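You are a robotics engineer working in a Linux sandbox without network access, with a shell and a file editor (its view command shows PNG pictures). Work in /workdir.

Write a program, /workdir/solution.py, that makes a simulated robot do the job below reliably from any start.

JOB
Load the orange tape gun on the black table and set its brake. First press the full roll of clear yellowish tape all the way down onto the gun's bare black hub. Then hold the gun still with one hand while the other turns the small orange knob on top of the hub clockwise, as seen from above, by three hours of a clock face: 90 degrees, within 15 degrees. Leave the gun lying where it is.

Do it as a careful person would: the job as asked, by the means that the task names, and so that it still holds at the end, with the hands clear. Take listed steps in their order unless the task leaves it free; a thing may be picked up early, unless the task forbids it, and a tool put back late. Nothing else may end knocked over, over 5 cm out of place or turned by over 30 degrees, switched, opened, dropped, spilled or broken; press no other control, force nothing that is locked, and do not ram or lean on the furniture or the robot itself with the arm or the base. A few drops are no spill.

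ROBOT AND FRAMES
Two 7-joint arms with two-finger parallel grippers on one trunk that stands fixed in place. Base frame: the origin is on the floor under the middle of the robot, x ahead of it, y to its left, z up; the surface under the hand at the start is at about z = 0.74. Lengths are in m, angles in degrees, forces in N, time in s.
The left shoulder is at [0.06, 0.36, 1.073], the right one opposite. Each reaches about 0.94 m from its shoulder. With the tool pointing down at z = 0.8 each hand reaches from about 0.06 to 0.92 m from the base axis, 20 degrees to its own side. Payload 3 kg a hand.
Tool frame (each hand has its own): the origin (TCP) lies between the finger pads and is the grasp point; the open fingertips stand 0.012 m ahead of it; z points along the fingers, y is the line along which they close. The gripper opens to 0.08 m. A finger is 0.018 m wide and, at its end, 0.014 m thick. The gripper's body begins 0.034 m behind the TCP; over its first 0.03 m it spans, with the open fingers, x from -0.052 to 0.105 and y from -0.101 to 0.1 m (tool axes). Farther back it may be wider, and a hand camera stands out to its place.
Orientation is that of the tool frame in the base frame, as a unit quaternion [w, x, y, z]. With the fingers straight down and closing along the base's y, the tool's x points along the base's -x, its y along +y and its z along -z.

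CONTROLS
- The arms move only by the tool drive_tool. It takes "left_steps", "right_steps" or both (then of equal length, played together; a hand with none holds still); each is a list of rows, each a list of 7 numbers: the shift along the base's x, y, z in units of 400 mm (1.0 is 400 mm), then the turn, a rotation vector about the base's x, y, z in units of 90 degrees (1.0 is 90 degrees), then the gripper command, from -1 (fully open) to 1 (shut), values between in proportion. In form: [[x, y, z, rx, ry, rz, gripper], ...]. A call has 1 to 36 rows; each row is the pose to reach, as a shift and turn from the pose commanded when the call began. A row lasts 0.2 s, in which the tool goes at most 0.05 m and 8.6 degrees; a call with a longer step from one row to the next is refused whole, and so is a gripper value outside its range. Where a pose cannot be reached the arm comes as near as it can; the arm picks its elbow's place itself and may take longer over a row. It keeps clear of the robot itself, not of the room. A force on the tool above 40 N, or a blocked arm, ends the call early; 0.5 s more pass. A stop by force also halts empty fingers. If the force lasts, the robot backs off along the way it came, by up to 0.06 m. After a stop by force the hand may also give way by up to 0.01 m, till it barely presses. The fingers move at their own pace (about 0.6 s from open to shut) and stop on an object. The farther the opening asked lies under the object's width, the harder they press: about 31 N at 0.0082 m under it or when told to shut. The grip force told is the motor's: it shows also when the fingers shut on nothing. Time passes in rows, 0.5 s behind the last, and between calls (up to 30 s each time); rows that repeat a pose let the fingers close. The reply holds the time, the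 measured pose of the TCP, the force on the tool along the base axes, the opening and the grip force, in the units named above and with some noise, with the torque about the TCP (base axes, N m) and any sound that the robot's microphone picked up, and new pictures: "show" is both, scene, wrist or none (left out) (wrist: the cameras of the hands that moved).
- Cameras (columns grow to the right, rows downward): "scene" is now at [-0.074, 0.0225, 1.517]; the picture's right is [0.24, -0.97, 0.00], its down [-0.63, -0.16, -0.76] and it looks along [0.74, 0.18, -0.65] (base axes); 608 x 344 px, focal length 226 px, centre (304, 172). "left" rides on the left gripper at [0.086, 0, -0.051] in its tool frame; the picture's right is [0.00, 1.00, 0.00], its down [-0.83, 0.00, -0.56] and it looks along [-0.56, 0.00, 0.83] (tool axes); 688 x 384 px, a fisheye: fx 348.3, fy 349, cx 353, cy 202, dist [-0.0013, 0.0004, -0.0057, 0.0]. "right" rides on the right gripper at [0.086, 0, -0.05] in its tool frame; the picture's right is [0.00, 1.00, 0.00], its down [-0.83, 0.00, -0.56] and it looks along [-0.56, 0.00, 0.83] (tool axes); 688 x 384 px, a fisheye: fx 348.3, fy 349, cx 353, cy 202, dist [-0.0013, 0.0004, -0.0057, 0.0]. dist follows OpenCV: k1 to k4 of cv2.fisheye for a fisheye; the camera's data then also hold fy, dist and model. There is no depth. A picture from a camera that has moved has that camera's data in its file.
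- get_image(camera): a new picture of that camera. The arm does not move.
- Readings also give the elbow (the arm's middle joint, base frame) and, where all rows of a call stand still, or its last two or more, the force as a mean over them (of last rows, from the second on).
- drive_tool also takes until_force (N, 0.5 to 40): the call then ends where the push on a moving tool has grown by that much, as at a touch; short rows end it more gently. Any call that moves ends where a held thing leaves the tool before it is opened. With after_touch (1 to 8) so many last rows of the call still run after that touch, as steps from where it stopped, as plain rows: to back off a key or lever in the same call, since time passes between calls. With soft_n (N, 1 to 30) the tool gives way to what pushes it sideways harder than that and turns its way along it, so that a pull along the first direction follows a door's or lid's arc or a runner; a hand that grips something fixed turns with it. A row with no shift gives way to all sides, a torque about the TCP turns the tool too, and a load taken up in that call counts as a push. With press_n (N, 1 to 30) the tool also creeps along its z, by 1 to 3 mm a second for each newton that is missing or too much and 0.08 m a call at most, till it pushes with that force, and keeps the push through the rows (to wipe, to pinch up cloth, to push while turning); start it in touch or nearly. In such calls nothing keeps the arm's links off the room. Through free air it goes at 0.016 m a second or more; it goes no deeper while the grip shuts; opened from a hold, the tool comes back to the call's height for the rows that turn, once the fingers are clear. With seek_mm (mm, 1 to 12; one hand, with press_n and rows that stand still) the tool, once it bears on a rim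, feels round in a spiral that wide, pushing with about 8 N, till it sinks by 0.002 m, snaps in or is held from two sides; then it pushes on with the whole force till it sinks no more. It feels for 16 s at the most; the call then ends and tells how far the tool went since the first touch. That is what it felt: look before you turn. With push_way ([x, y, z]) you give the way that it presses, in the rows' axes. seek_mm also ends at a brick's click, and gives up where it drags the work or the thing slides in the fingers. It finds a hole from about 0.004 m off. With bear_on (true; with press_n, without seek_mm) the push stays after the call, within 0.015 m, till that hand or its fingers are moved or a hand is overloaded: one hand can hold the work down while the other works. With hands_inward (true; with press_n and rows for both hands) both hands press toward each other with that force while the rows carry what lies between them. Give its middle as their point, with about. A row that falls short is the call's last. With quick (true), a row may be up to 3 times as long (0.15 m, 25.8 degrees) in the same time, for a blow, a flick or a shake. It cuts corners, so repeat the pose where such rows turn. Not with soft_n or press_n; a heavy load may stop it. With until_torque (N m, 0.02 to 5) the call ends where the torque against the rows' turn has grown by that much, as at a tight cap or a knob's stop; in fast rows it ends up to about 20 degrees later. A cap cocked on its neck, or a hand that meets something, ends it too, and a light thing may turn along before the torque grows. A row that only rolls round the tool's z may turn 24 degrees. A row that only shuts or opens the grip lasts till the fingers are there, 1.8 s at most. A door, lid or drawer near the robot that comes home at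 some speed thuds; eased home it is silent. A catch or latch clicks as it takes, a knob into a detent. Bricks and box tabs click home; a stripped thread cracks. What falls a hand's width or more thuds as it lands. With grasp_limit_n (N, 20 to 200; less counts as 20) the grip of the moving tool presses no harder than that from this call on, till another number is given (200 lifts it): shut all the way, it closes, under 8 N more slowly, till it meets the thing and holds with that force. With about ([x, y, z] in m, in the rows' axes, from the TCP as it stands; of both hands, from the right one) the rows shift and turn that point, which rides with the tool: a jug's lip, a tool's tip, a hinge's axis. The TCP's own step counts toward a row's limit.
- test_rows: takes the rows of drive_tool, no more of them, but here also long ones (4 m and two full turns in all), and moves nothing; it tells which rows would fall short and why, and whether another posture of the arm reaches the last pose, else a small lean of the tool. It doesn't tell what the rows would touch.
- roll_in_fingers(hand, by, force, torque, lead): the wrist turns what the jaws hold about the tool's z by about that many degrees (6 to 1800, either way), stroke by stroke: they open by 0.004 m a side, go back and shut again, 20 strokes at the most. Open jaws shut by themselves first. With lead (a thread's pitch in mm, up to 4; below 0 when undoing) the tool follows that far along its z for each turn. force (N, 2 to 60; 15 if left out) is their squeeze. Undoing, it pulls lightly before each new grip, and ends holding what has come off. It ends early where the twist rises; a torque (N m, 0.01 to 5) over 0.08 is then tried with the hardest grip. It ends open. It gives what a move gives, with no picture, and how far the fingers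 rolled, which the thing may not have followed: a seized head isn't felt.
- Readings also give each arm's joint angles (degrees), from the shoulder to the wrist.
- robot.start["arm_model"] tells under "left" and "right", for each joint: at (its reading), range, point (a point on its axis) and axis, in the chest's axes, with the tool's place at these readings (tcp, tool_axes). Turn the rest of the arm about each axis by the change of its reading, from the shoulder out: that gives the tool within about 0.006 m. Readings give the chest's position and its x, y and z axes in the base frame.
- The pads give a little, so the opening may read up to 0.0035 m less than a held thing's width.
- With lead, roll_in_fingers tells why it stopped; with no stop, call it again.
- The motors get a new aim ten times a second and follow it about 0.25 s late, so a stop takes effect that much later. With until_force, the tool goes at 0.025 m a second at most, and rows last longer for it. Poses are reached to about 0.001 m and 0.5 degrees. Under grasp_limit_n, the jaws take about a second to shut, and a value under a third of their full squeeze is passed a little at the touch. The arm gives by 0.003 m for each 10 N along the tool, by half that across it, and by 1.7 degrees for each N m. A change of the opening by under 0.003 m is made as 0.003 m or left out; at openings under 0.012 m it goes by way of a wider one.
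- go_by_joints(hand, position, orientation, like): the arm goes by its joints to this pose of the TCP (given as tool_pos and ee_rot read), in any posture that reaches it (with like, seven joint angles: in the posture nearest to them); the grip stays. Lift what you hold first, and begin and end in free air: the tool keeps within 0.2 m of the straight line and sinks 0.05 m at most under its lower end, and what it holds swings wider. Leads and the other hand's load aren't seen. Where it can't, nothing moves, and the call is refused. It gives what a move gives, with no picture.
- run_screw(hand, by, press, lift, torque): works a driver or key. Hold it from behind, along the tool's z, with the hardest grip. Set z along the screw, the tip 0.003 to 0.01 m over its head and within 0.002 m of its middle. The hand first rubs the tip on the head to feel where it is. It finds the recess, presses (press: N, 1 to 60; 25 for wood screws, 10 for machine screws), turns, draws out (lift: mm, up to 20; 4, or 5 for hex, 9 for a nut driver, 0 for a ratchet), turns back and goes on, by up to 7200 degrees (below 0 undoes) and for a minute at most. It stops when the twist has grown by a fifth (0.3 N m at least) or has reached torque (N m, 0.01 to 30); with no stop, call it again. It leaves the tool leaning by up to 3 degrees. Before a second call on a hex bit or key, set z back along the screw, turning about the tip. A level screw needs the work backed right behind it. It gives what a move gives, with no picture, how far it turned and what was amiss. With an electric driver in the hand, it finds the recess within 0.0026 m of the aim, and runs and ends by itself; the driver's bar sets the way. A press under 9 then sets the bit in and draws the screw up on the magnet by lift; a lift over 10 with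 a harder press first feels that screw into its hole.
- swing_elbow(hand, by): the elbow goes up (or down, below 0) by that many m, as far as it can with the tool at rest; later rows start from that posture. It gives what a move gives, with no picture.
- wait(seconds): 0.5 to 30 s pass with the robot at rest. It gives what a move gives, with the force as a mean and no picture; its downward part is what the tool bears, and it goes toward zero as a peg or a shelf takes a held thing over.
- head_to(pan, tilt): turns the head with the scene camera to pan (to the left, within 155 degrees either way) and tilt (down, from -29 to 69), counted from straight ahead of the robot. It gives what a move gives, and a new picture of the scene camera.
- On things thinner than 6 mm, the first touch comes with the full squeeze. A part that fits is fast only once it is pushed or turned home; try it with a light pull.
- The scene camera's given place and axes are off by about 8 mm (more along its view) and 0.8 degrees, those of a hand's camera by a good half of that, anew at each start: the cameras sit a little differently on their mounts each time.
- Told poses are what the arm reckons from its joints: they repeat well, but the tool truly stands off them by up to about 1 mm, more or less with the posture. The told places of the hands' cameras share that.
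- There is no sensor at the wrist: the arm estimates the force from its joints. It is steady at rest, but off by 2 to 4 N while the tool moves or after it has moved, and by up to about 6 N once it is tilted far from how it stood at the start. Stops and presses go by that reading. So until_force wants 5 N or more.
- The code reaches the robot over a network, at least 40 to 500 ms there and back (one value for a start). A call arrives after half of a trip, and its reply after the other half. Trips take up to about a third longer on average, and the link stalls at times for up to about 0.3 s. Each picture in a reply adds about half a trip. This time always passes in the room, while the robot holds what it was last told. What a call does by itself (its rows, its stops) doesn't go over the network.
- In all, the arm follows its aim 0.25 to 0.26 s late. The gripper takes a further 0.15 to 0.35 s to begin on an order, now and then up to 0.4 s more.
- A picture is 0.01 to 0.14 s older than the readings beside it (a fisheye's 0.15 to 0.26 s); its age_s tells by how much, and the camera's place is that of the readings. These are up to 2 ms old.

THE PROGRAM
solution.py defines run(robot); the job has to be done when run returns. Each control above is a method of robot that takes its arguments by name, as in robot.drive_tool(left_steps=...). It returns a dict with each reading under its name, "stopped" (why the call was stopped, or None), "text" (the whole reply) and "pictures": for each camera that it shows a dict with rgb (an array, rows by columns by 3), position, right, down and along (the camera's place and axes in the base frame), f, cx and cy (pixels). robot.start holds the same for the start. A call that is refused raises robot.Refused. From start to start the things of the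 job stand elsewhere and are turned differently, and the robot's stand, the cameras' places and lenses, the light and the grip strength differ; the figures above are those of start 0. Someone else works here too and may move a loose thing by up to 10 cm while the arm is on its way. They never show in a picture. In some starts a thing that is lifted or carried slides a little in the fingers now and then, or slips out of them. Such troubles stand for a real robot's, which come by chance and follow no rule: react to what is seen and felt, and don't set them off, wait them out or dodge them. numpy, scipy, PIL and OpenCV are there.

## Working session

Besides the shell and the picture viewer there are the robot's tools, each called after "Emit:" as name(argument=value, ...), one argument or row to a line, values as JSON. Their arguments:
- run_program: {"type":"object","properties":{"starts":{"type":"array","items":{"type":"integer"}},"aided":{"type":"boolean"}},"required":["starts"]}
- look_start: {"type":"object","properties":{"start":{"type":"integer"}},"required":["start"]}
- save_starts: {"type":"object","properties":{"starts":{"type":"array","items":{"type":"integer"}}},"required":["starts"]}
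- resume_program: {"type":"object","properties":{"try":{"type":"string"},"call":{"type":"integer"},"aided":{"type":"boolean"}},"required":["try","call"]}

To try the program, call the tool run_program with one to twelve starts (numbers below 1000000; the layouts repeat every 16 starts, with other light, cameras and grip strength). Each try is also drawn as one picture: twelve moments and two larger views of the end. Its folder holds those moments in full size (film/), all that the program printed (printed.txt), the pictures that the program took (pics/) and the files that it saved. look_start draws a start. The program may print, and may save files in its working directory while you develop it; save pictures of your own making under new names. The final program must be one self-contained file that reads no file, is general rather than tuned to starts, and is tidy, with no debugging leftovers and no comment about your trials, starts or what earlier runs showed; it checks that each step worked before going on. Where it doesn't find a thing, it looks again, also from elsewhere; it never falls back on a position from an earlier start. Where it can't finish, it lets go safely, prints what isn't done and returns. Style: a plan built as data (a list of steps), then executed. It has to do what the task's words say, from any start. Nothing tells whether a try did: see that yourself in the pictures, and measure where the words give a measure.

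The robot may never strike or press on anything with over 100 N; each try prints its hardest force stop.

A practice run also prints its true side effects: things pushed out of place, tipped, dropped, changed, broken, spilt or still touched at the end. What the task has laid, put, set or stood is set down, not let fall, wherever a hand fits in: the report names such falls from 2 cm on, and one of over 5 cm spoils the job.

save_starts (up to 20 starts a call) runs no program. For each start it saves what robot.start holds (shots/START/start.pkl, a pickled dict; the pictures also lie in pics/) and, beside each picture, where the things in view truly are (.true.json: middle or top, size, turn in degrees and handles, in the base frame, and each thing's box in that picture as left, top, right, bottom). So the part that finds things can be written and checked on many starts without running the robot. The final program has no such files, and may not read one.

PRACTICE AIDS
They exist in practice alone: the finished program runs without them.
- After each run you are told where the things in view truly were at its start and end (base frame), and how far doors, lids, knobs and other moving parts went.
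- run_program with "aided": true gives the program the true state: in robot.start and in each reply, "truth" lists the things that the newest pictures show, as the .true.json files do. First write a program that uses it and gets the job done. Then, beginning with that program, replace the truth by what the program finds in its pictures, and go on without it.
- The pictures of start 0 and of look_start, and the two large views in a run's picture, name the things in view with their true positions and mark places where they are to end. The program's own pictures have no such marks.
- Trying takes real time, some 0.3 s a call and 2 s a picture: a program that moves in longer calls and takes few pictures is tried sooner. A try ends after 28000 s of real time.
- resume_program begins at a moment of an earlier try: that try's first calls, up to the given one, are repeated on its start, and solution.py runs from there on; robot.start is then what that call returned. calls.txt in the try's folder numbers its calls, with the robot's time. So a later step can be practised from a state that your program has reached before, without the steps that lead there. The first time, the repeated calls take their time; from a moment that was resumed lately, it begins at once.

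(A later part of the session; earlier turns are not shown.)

```bash
cd /workdir; ls; ls dev runs; cat dev/base2.py; cat dev/geo.py
```

```text
dev
pics
runs
shots
solution.py
start0
dev:
a.png
base.py
base2.py
calib0.py
geo.py
m0.png
m1.png
m2.png
m3.png
meas.py
meas2.py
mont.py
summ.py
x003.npy

runs:
002_start1
003_start1
004_start7
005_start1
005_start7
006_start1
006_start7
006_start9
007_start1
008_start1
009_start1
import numpy as np, cv2, math
from scipy.spatial.transform import Rotation as Rot
DOWN = np.diag([-1.0, 1.0, -1.0])
SH={'left':np.array([0.06,0.36]),'right':np.array([0.06,-0.36])}
def axes(yaw,tilt): return Rot.from_euler('ZY',[yaw,tilt],degrees=True).as_matrix()@DOWN
def quat_mat(q): return Rot.from_quat([q[1], q[2], q[3], q[0]]).as_matrix()
def u(a): return np.array([math.cos(math.radians(a)),math.sin(math.radians(a)),0])
def az(h,p): return math.degrees(math.atan2(p[1]-SH[h][1],p[0]-SH[h][0]))
class Arm:
    def __init__(s,b,h): s.b=b; s.h=h; s.yaw=0; s.tilt=0; s.open=0.08
    def read(s,k): return s.b.last[s.h+'_'+k]
    @property
    def pos(s): return np.array(s.read('tool_pos'))
    @property
    def rot(s): return quat_mat(s.read('ee_rot'))
    def drive(s,rows,**kw):
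        s.b.last=s.b.r.drive_tool(**{s.h+'_steps':[[float(v) for v in r] for r in rows]},**kw)
        if s.b.last['stopped']: print('stopped:',s.b.last['stopped'])
        return s.b.last
    def rows(s,p,yaw,tilt,n,pivot=None):
        p0,R0=s.pos,s.rot; E=Rot.from_matrix(R0@axes(s.yaw,s.tilt).T).as_rotvec()
        out=[]
        for i in range(1,n+1):
            t=i/n; R=Rot.from_rotvec(E*(1-t)).as_matrix()@axes(s.yaw+(yaw-s.yaw)*t,s.tilt+(tilt-s.tilt)*t)
            out.append([*((p-p0)*t/0.4),*(Rot.from_matrix(R@R0.T).as_rotvec(degrees=True)/90),1-s.open/0.04])
        return out
    def move(s,p=None,yaw=None,tilt=None,step=0.04,turn=7.5,open=None,hold=1,**kw):
        p=s.pos if p is None else np.array(p,float); yaw=s.yaw if yaw is None else yaw; tilt=s.tilt if tilt is None else tilt
        if open is not None: s.open=open
        n=max(1,math.ceil(np.linalg.norm(p-s.pos)/step),math.ceil(math.hypot(yaw-s.yaw,tilt-s.tilt)/turn))
        if n>34 or abs(yaw-s.yaw)>150:
            s.move((p+s.pos)/2,(yaw+s.yaw)/2,(tilt+s.tilt)/2,step,turn,hold=0,**kw)
            return s.move(p,yaw,tilt,step,turn,hold=hold,**kw)
        rows=s.rows(p,yaw,tilt,n); s.yaw,s.tilt=yaw,tilt
        return s.drive(rows+[rows[-1]]*hold,**kw)
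    def grip(s,w,**kw):
        s.open=w; return s.drive([[0,0,0,0,0,0,1-w/0.04]]*3,**kw)
    def say(s,t):
        L=s.b.last
        print(f"{t}: t={L['time']} {s.h} {s.read('tool_pos')} F={s.read('wrist_force')} M={s.read('moment')} w={s.read('width')} g={s.read('grip_force')} q={s.read('joint angles')}", [l for l in L['text'].split('\n') if not l.startswith(('time','left','right','chest','head'))])
class Bot:
    def __init__(s,r): s.r=r; s.last=r.start; s.L=Arm(s,'left'); s.R=Arm(s,'right')
    def pic(s,h): s.rep=s.r.get_image(camera=h); return s.rep['pictures'][h]
def truth(rep, name):
    for t in rep['truth']:
        if t['name'] == name: return t
import json, numpy as np, cv2
from PIL import Image
def load(path):
    path=path.replace('.png','').replace('.json','')
    p=json.load(open(path+'.json'))
    for k in ['position','right','down','along','dist']:
        if k in p: p[k]=np.array(p[k],float)
    p['rgb']=np.array(Image.open(path+'.png').convert('RGB'))
    return p
def project(p,P):
    P=np.asarray(P,float); d=P-p['position']
    x=d@p['right']; y=d@p['down']; z=d@p['along']
    if p.get('model')=='fisheye':
        r=np.hypot(x,y); th=np.arctan2(r,z); k=p['dist']
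        td=th*(1+k[0]*th**2+k[1]*th**4+k[2]*th**6+k[3]*th**8); s=td/np.maximum(r,1e-9)
        return np.stack([p['cx']+p['f']*x*s,p['cy']+p['fy']*y*s],-1)
    return np.stack([p['cx']+p['f']*x/z,p['cy']+p['f']*y/z],-1)
def ray(p,uv):
    uv=np.asarray(uv,float); a=(uv[...,0]-p['cx'])/p['f']; b=(uv[...,1]-p['cy'])/p.get('fy',p['f'])
    if p.get('model')=='fisheye':
        td=np.hypot(a,b); th=td.copy(); k=p['dist']
        for _ in range(8): th=td/(1+k[0]*th**2+k[1]*th**4+k[2]*th**6+k[3]*th**8)
        s=np.sin(th)/np.maximum(td,1e-9); a,b,c=a*s,b*s,np.cos(th)
    else: c=np.ones_like(a)
    d=a[...,None]*p['right']+b[...,None]*p['down']+c[...,None]*p['along']
    return d/np.linalg.norm(d,axis=-1,keepdims=True)
def ortho(p,c,z,half,res):
    n=int(round(2*half/res)); t=(np.arange(n)-(n-1)/2)*res
    X,Y=np.meshgrid(c[0]-t,c[1]-t,indexing='ij')   # up = +x, left = +y
    uv=project(p,np.stack([X,Y,np.full_like(X,z)],-1)).astype(np.float32)
    return cv2.remap(p['rgb'],uv[...,0],uv[...,1],cv2.INTER_CUBIC)
def gam(im,g=0.55): return (255*(im/255.)**g).astype(np.uint8)
```

```bash
cd /workdir; cat dev/calib0.py; cat solution.py | tail -120; cat dev/mont.py
```

```text
import sys; sys.path.insert(0,'dev')
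from geo import *
from scipy.optimize import least_squares
from scipy.spatial.transform import Rotation as Rot
from scipy.ndimage import gaussian_filter1d, map_coordinates
def corr(p,x):
    A=np.stack([p['right'],p['down'],p['along']],1)
    U,_,V=np.linalg.svd(A); A=U@V
    q=dict(p); q['position']=p['position']+A@x[:3]
    B=A@Rot.from_rotvec(x[3:6]).as_matrix()
    q['right'],q['down'],q['along']=B.T
    return q
def onplane(p,uv,z):
    d=ray(p,uv); return p['position']+d*((z-p['position'][2])/d[...,2])[...,None]
def edges(p,c,z,r,feat,sign,win):
    a=np.linspace(0,2*np.pi,90,endpoint=False); t=np.arange(-win,win,0.0001)
    n=np.stack([np.cos(a),np.sin(a),0*a],1)
    P=np.array([c[0],c[1],z])+n[:,None]*(r+t)[None,:,None]
    uv=project(p,P); v=map_coordinates(feat,[uv[...,1],uv[...,0]],order=1,mode='nearest')
    g=sign*gaussian_filter1d(v,4,axis=1,order=1); k=g.argmax(1)
    ok=(k>2)&(k<len(t)-3)&(g.max(1)>0.3*np.median(g.max(1)))
    return uv[np.arange(90),k][ok]
if __name__=='__main__':
    d='runs/003_start1/pics/'
    R=[load(d+n+'_right') for n in ['003','006','008','011','013']]
    K=[load(d+n+'_right') for n in ['016','018','021','023','025','028','037']]
    x=np.zeros(6+3+3+3+1); x[6:9]=[0.547,-0.162,0.812]; x[9:12]=[0.597,0.072,0.831]; x[12:16]=[0.038,0.042,0.057,0.0087]
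    def lum(p): return p['rgb'].astype(float).mean(2)
    def yel(p): f=p['rgb'].astype(float); return (f[...,0]+f[...,1])/2-f[...,2]
    def red(p): f=p['rgb'].astype(float); return (f[...,0]-f[...,1:].mean(2))/(f.sum(2)+30)
    for it,win in enumerate([0.012,0.006,0.003,0.002,0.0015]):
        obs=[]
        for p in R:
            q=corr(p,x)
            obs.append((p,6,12,edges(q,x[6:8],x[8],x[12],lum(p),1,win)))
            if it>1: obs.append((p,6,13,edges(q,x[6:8],x[8],x[13],p['rgb'][...,2].astype(float),-1,win)))
            if it>1: obs.append((p,6,14,edges(q,x[6:8],x[8],x[14],yel(p),-1,win)))
        if it>1:
            for p in K[:4]: obs.append((p,9,15,edges(corr(p,x),x[9:11],x[11],x[15],red(p),1,win)))
        def res(x,split=False):
            o=[(np.linalg.norm(onplane(corr(p,x),uv,x[i+2])[:,:2]-x[i:i+2],axis=1)-x[j])/0.0004 for p,i,j,uv in obs]
            if split: return o
            return np.concatenate(o+[x[:3]/0.004,x[3:6]/0.01,[(x[8]-0.812)/0.0001,(x[11]-0.831)/0.01],(x[9:11]-[0.597,0.072])/0.02,[(x[13]-0.042)/0.01,(x[14]-0.057)/0.01,(x[15]-0.0087)/0.01]])
        x=least_squares(res,x,loss='soft_l1',x_scale=0.001).x
        print(x[:3].round(4),np.degrees(x[3:6]).round(2),x[6:].round(4))
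    print([round(float(np.median(np.abs(o)))*0.4,2) for o in res(x,True)])
    np.save('dev/x003.npy',x)
import numpy as np, cv2, math
from scipy.spatial.transform import Rotation as Rot
DOWN = np.diag([-1.0, 1.0, -1.0])
SH={'left':np.array([0.06,0.36]),'right':np.array([0.06,-0.36])}
def axes(yaw,tilt): return Rot.from_euler('ZY',[yaw,tilt],degrees=True).as_matrix()@DOWN
def quat_mat(q): return Rot.from_quat([q[1], q[2], q[3], q[0]]).as_matrix()
def u(a): return np.array([math.cos(math.radians(a)),math.sin(math.radians(a)),0])
def az(h,p): return math.degrees(math.atan2(p[1]-SH[h][1],p[0]-SH[h][0]))
class Arm:
    def __init__(s,b,h): s.b=b; s.h=h; s.yaw=0; s.tilt=0; s.open=0.08
    def read(s,k): return s.b.last[s.h+'_'+k]
    @property
    def pos(s): return np.array(s.read('tool_pos'))
    @property
    def rot(s): return quat_mat(s.read('ee_rot'))
    def drive(s,rows,**kw):
        s.b.last=s.b.r.drive_tool(**{s.h+'_steps':[[float(v) for v in r] for r in rows]},**kw)
        if s.b.last['stopped']: print('stopped:',s.b.last['stopped'])
        return s.b.last
    def rows(s,p,yaw,tilt,n,pivot=None):
        p0,R0=s.pos,s.rot; E=Rot.from_matrix(R0@axes(s.yaw,s.tilt).T).as_rotvec()
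        out=[]
        for i in range(1,n+1):
            t=i/n; R=Rot.from_rotvec(E*(1-t)).as_matrix()@axes(s.yaw+(yaw-s.yaw)*t,s.tilt+(tilt-s.tilt)*t)
            out.append([*((p-p0)*t/0.4),*(Rot.from_matrix(R@R0.T).as_rotvec(degrees=True)/90),1-s.open/0.04])
        return out
    def move(s,p=None,yaw=None,tilt=None,step=0.04,turn=7.5,open=None,hold=1,**kw):
        p=s.pos if p is None else np.array(p,float); yaw=s.yaw if yaw is None else yaw; tilt=s.tilt if tilt is None else tilt
        if open is not None: s.open=open
        n=max(1,math.ceil(np.linalg.norm(p-s.pos)/step),math.ceil(math.hypot(yaw-s.yaw,tilt-s.tilt)/turn))
        if n>34 or abs(yaw-s.yaw)>150:
            s.move((p+s.pos)/2,(yaw+s.yaw)/2,(tilt+s.tilt)/2,step,turn,hold=0,**kw)
            return s.move(p,yaw,tilt,step,turn,hold=hold,**kw)
        rows=s.rows(p,yaw,tilt,n); s.yaw,s.tilt=yaw,tilt
        return s.drive(rows+[rows[-1]]*hold,**kw)
    def grip(s,w,**kw):
        s.open=w; return s.drive([[0,0,0,0,0,0,1-w/0.04]]*3,**kw)
    def say(s,t):
        L=s.b.last
        print(f"{t}: t={L['time']} {s.h} {s.read('tool_pos')} F={s.read('wrist_force')} M={s.read('moment')} w={s.read('width')} g={s.read('grip_force')} q={s.read('joint angles')}", [l for l in L['text'].split('\n') if not l.startswith(('time','left','right','chest','head'))])
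class Bot:
    def __init__(s,r): s.r=r; s.last=r.start; s.L=Arm(s,'left'); s.R=Arm(s,'right')
    def pic(s,h): s.rep=s.r.get_image(camera=h); return s.rep['pictures'][h]
def truth(rep, name):
    for t in rep['truth']:
        if t['name'] == name: return t
def run(robot):
    b=Bot(robot); L,R=b.L,b.R
    L.yaw=-90; R.yaw=94; R.tilt=-45
    hub=np.array([0.5957,0.0703,0]); Z=np.array([0,0,1.0])
    def T(h='left'):
        b.pic(h); k=truth(b.rep,'orange gun brake knob') or {}; g=truth(b.rep,'orange tape gun') or {}
        print('    ',k.get('centre'),k.get('now'),g.get('centre'),g.get('yaw'))
    c=hub+[0.0485,-0.097,0]
    R.move(c+0.86*Z,95,-55,open=0.01); R.move(c+0.83*Z,until_force=6); print('probe',R.pos,R.read('wrist_force')); z0=R.pos[2]
    R.move(c+0.85*Z); R.move(c+0.83*Z,until_force=6); print('probe',R.pos,R.read('wrist_force'))
    R.move(c+0.85*Z)
    for dip in [0.001,0.002,0.003,0.004,0.005,0.006,0.0035]:
        R.grip(0.076); R.move(c+(z0-dip)*Z); R.move(c+(z0-dip)*Z); p=R.pos
        R.grip(0.045); print(dip,p,R.pos,R.read('width'),R.read('grip_force'),R.read('wrist_force')); T('right')
        if R.read('width')<0.05: R.move(c+0.85*Z)
import sys
from PIL import Image, ImageDraw
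out=sys.argv[1]; cols=int(sys.argv[2]); fs=sys.argv[3:]
ims=[Image.open(f).convert('RGB') for f in fs]
w=max(i.width for i in ims); h=max(i.height for i in ims)
rows=(len(ims)+cols-1)//cols
W=Image.new('RGB',(w*cols,h*rows))
for k,(i,f) in enumerate(zip(ims,fs)):
    ImageDraw.Draw(i).text((3,3),f[-40:],fill=(255,255,0))
    W.paste(i,((k%cols)*w,(k//cols)*h))
W.save(out)
```

```bash
cd /workdir; ls shots/0 shots/0/pics 2>/dev/null; python3 dev/mont.py dev/m0.png 3 $(for s in 0 3 7 9; do ls shots/$s/pics/*scene.png shots/$s/pics/*left.png shots/$s/pics/*right.png; done); ls runs/003_start1/pics runs/007_start1/pics runs/008_start1/pics | grep png | tr '\n' ' '
```

```text
shots/0:
pics
start.pkl

shots/0/pics:
000_left.json
000_left.png
000_left.true.json
000_right.json
000_right.png
000_right.true.json
000_scene.json
000_scene.png
000_scene.true.json
000_left.png 000_right.png 000_scene.png 003_right.png 006_right.png 008_right.png 011_right.png 013_right.png 016_right.png 018_right.png 021_right.png 023_right.png 025_right.png 028_right.png 030_right.png 032_right.png 035_right.png 037_right.png 043_right.png 047_right.png 049_right.png 052_right.png 055_right.png 056_scene.png 000_left.png 000_right.png 000_scene.png 004_left.png 009_left.png 011_left.png 014_left.png 017_left.png 026_left.png 028_left.png 031_left.png 038_left.png 042_right.png 043_right.png 051_right.png 053_right.png 056_left.png 060_left.png 064_left.png 066_left.png 068_left.png 069_scene.png 070_right.png 073_left.png 
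```

View /workdir/dev/m0.png

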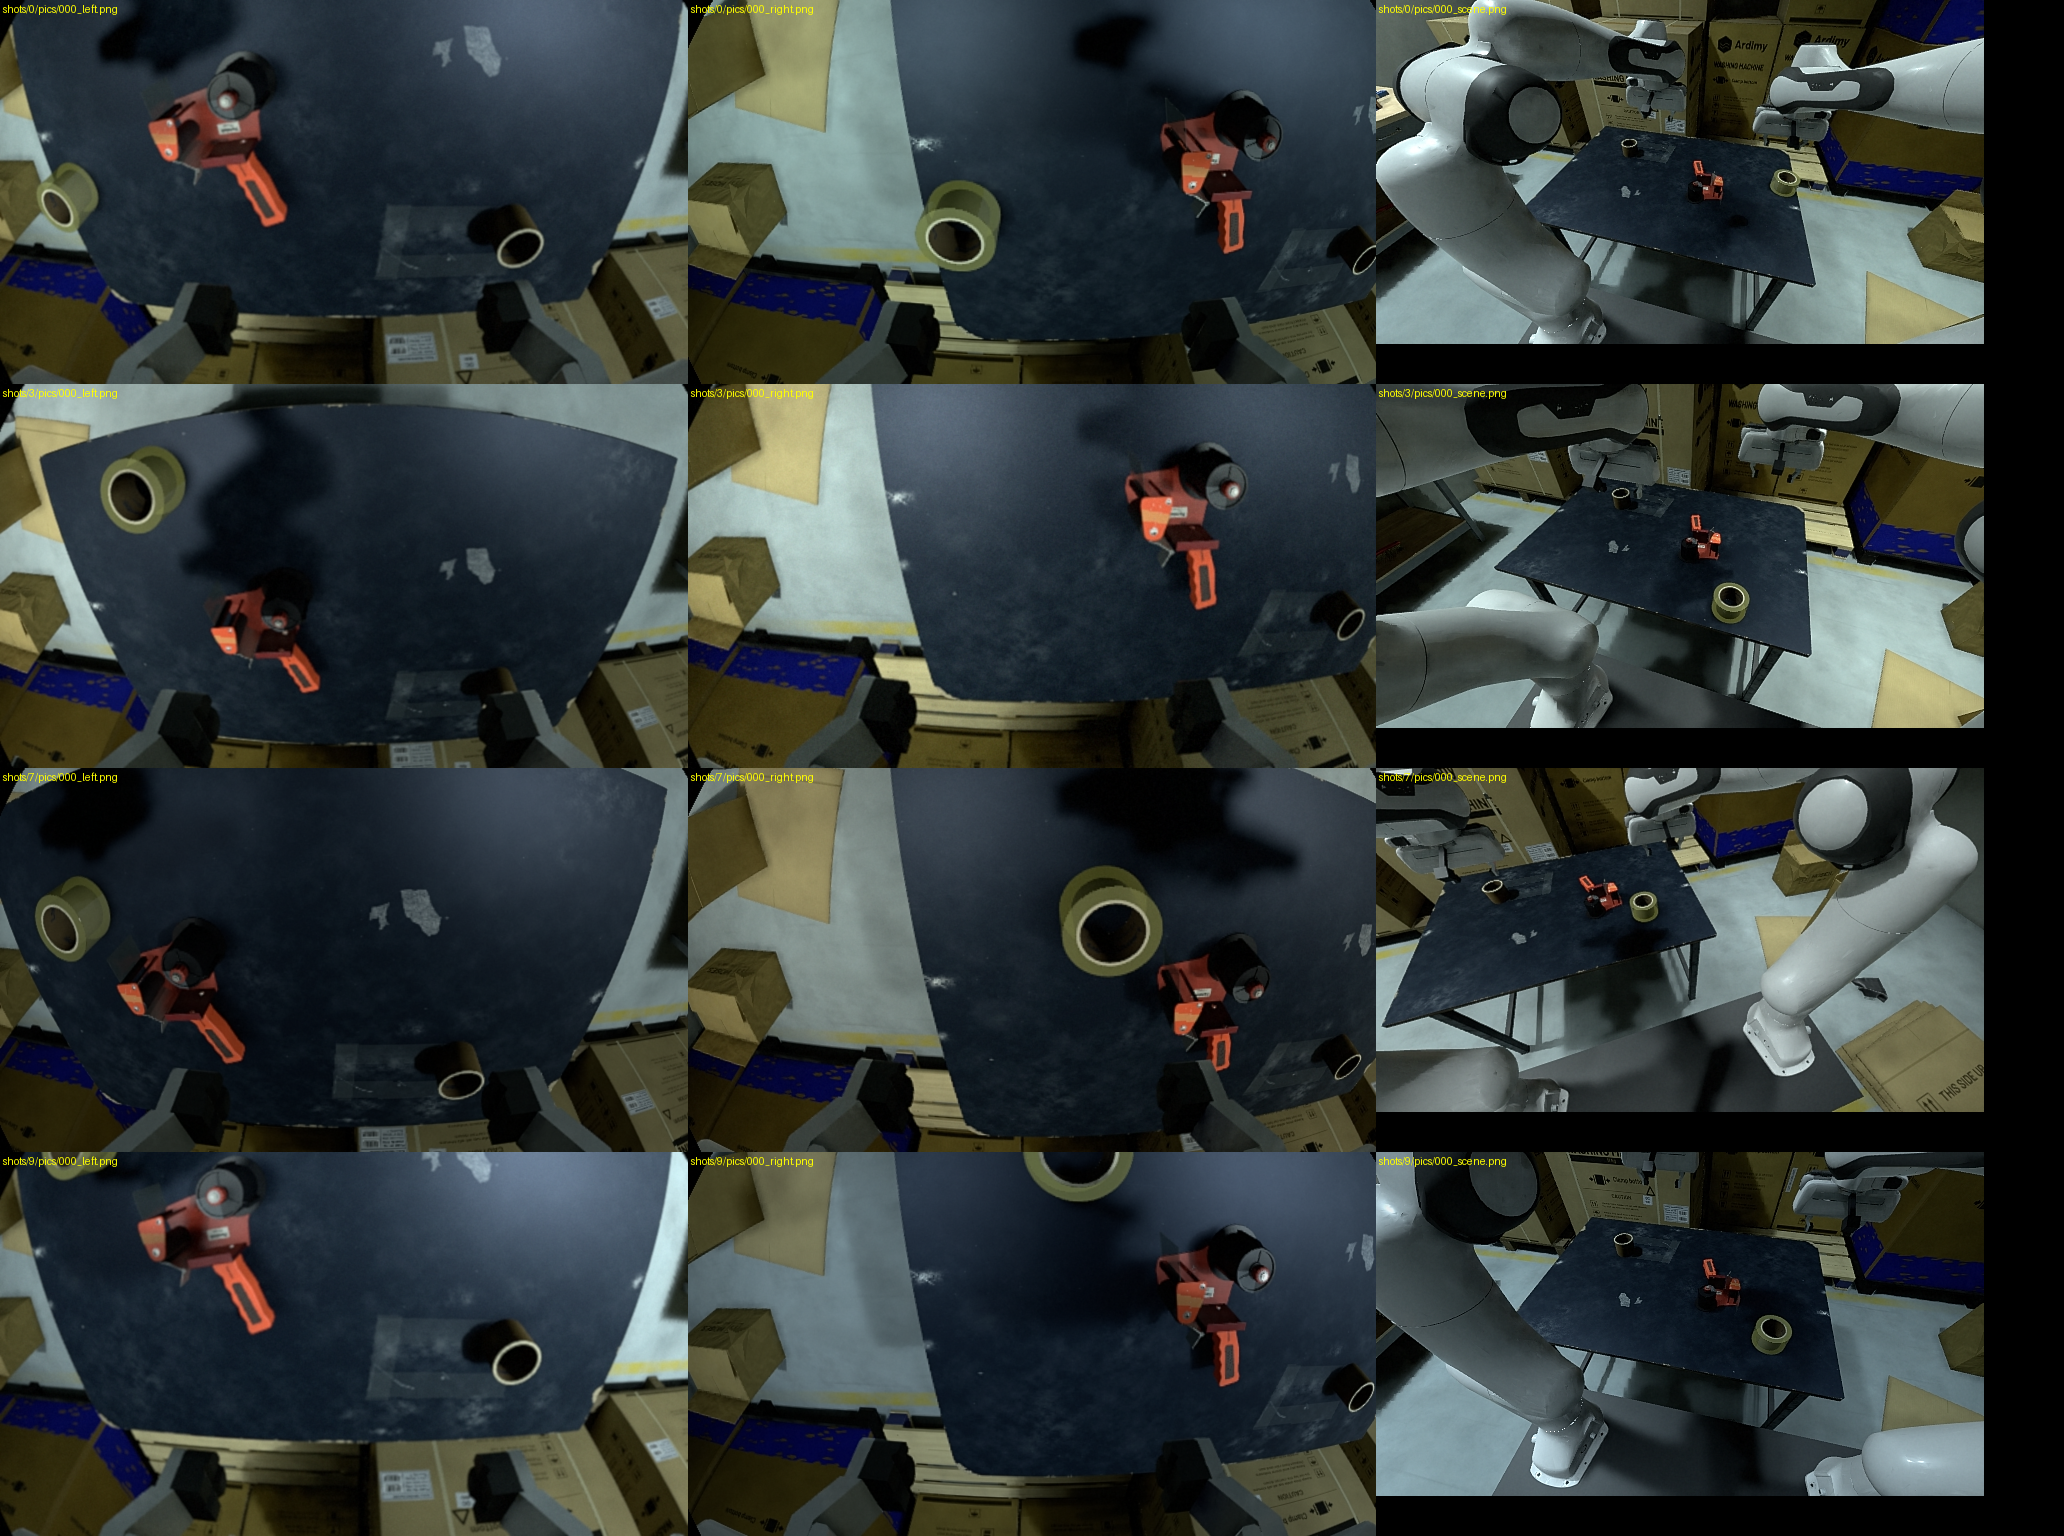

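```bash
cd /workdir; python3 dev/mont.py dev/m1.png 3 $(for n in 003 006 016 018 021 023 028 035 037; do ls runs/003_start1/pics/${n}_right.png; done) $(for n in 004 009 011 014 026 028 ; do ls runs/007_start1/pics/${n}_left.png; done); python3 dev/mont.py dev/m2.png 3 runs/007_start1/pics/031_left.png runs/007_start1/pics/038_left.png runs/007_start1/pics/042_right.png runs/007_start1/pics/051_right.png  runs/008_start1/pics/*left.png runs/008_start1/pics/*right.png
```

```text
Traceback (most recent call last):
  File "/workdir/dev/mont.py", line 4, in <module>
    ims=[Image.open(f).convert('RGB') for f in fs]
         ~~~~~~~~~~^^^
FileNotFoundError: [Errno 2] No such file or directory: 'runs/007_start1/pics/051_right.png'
```

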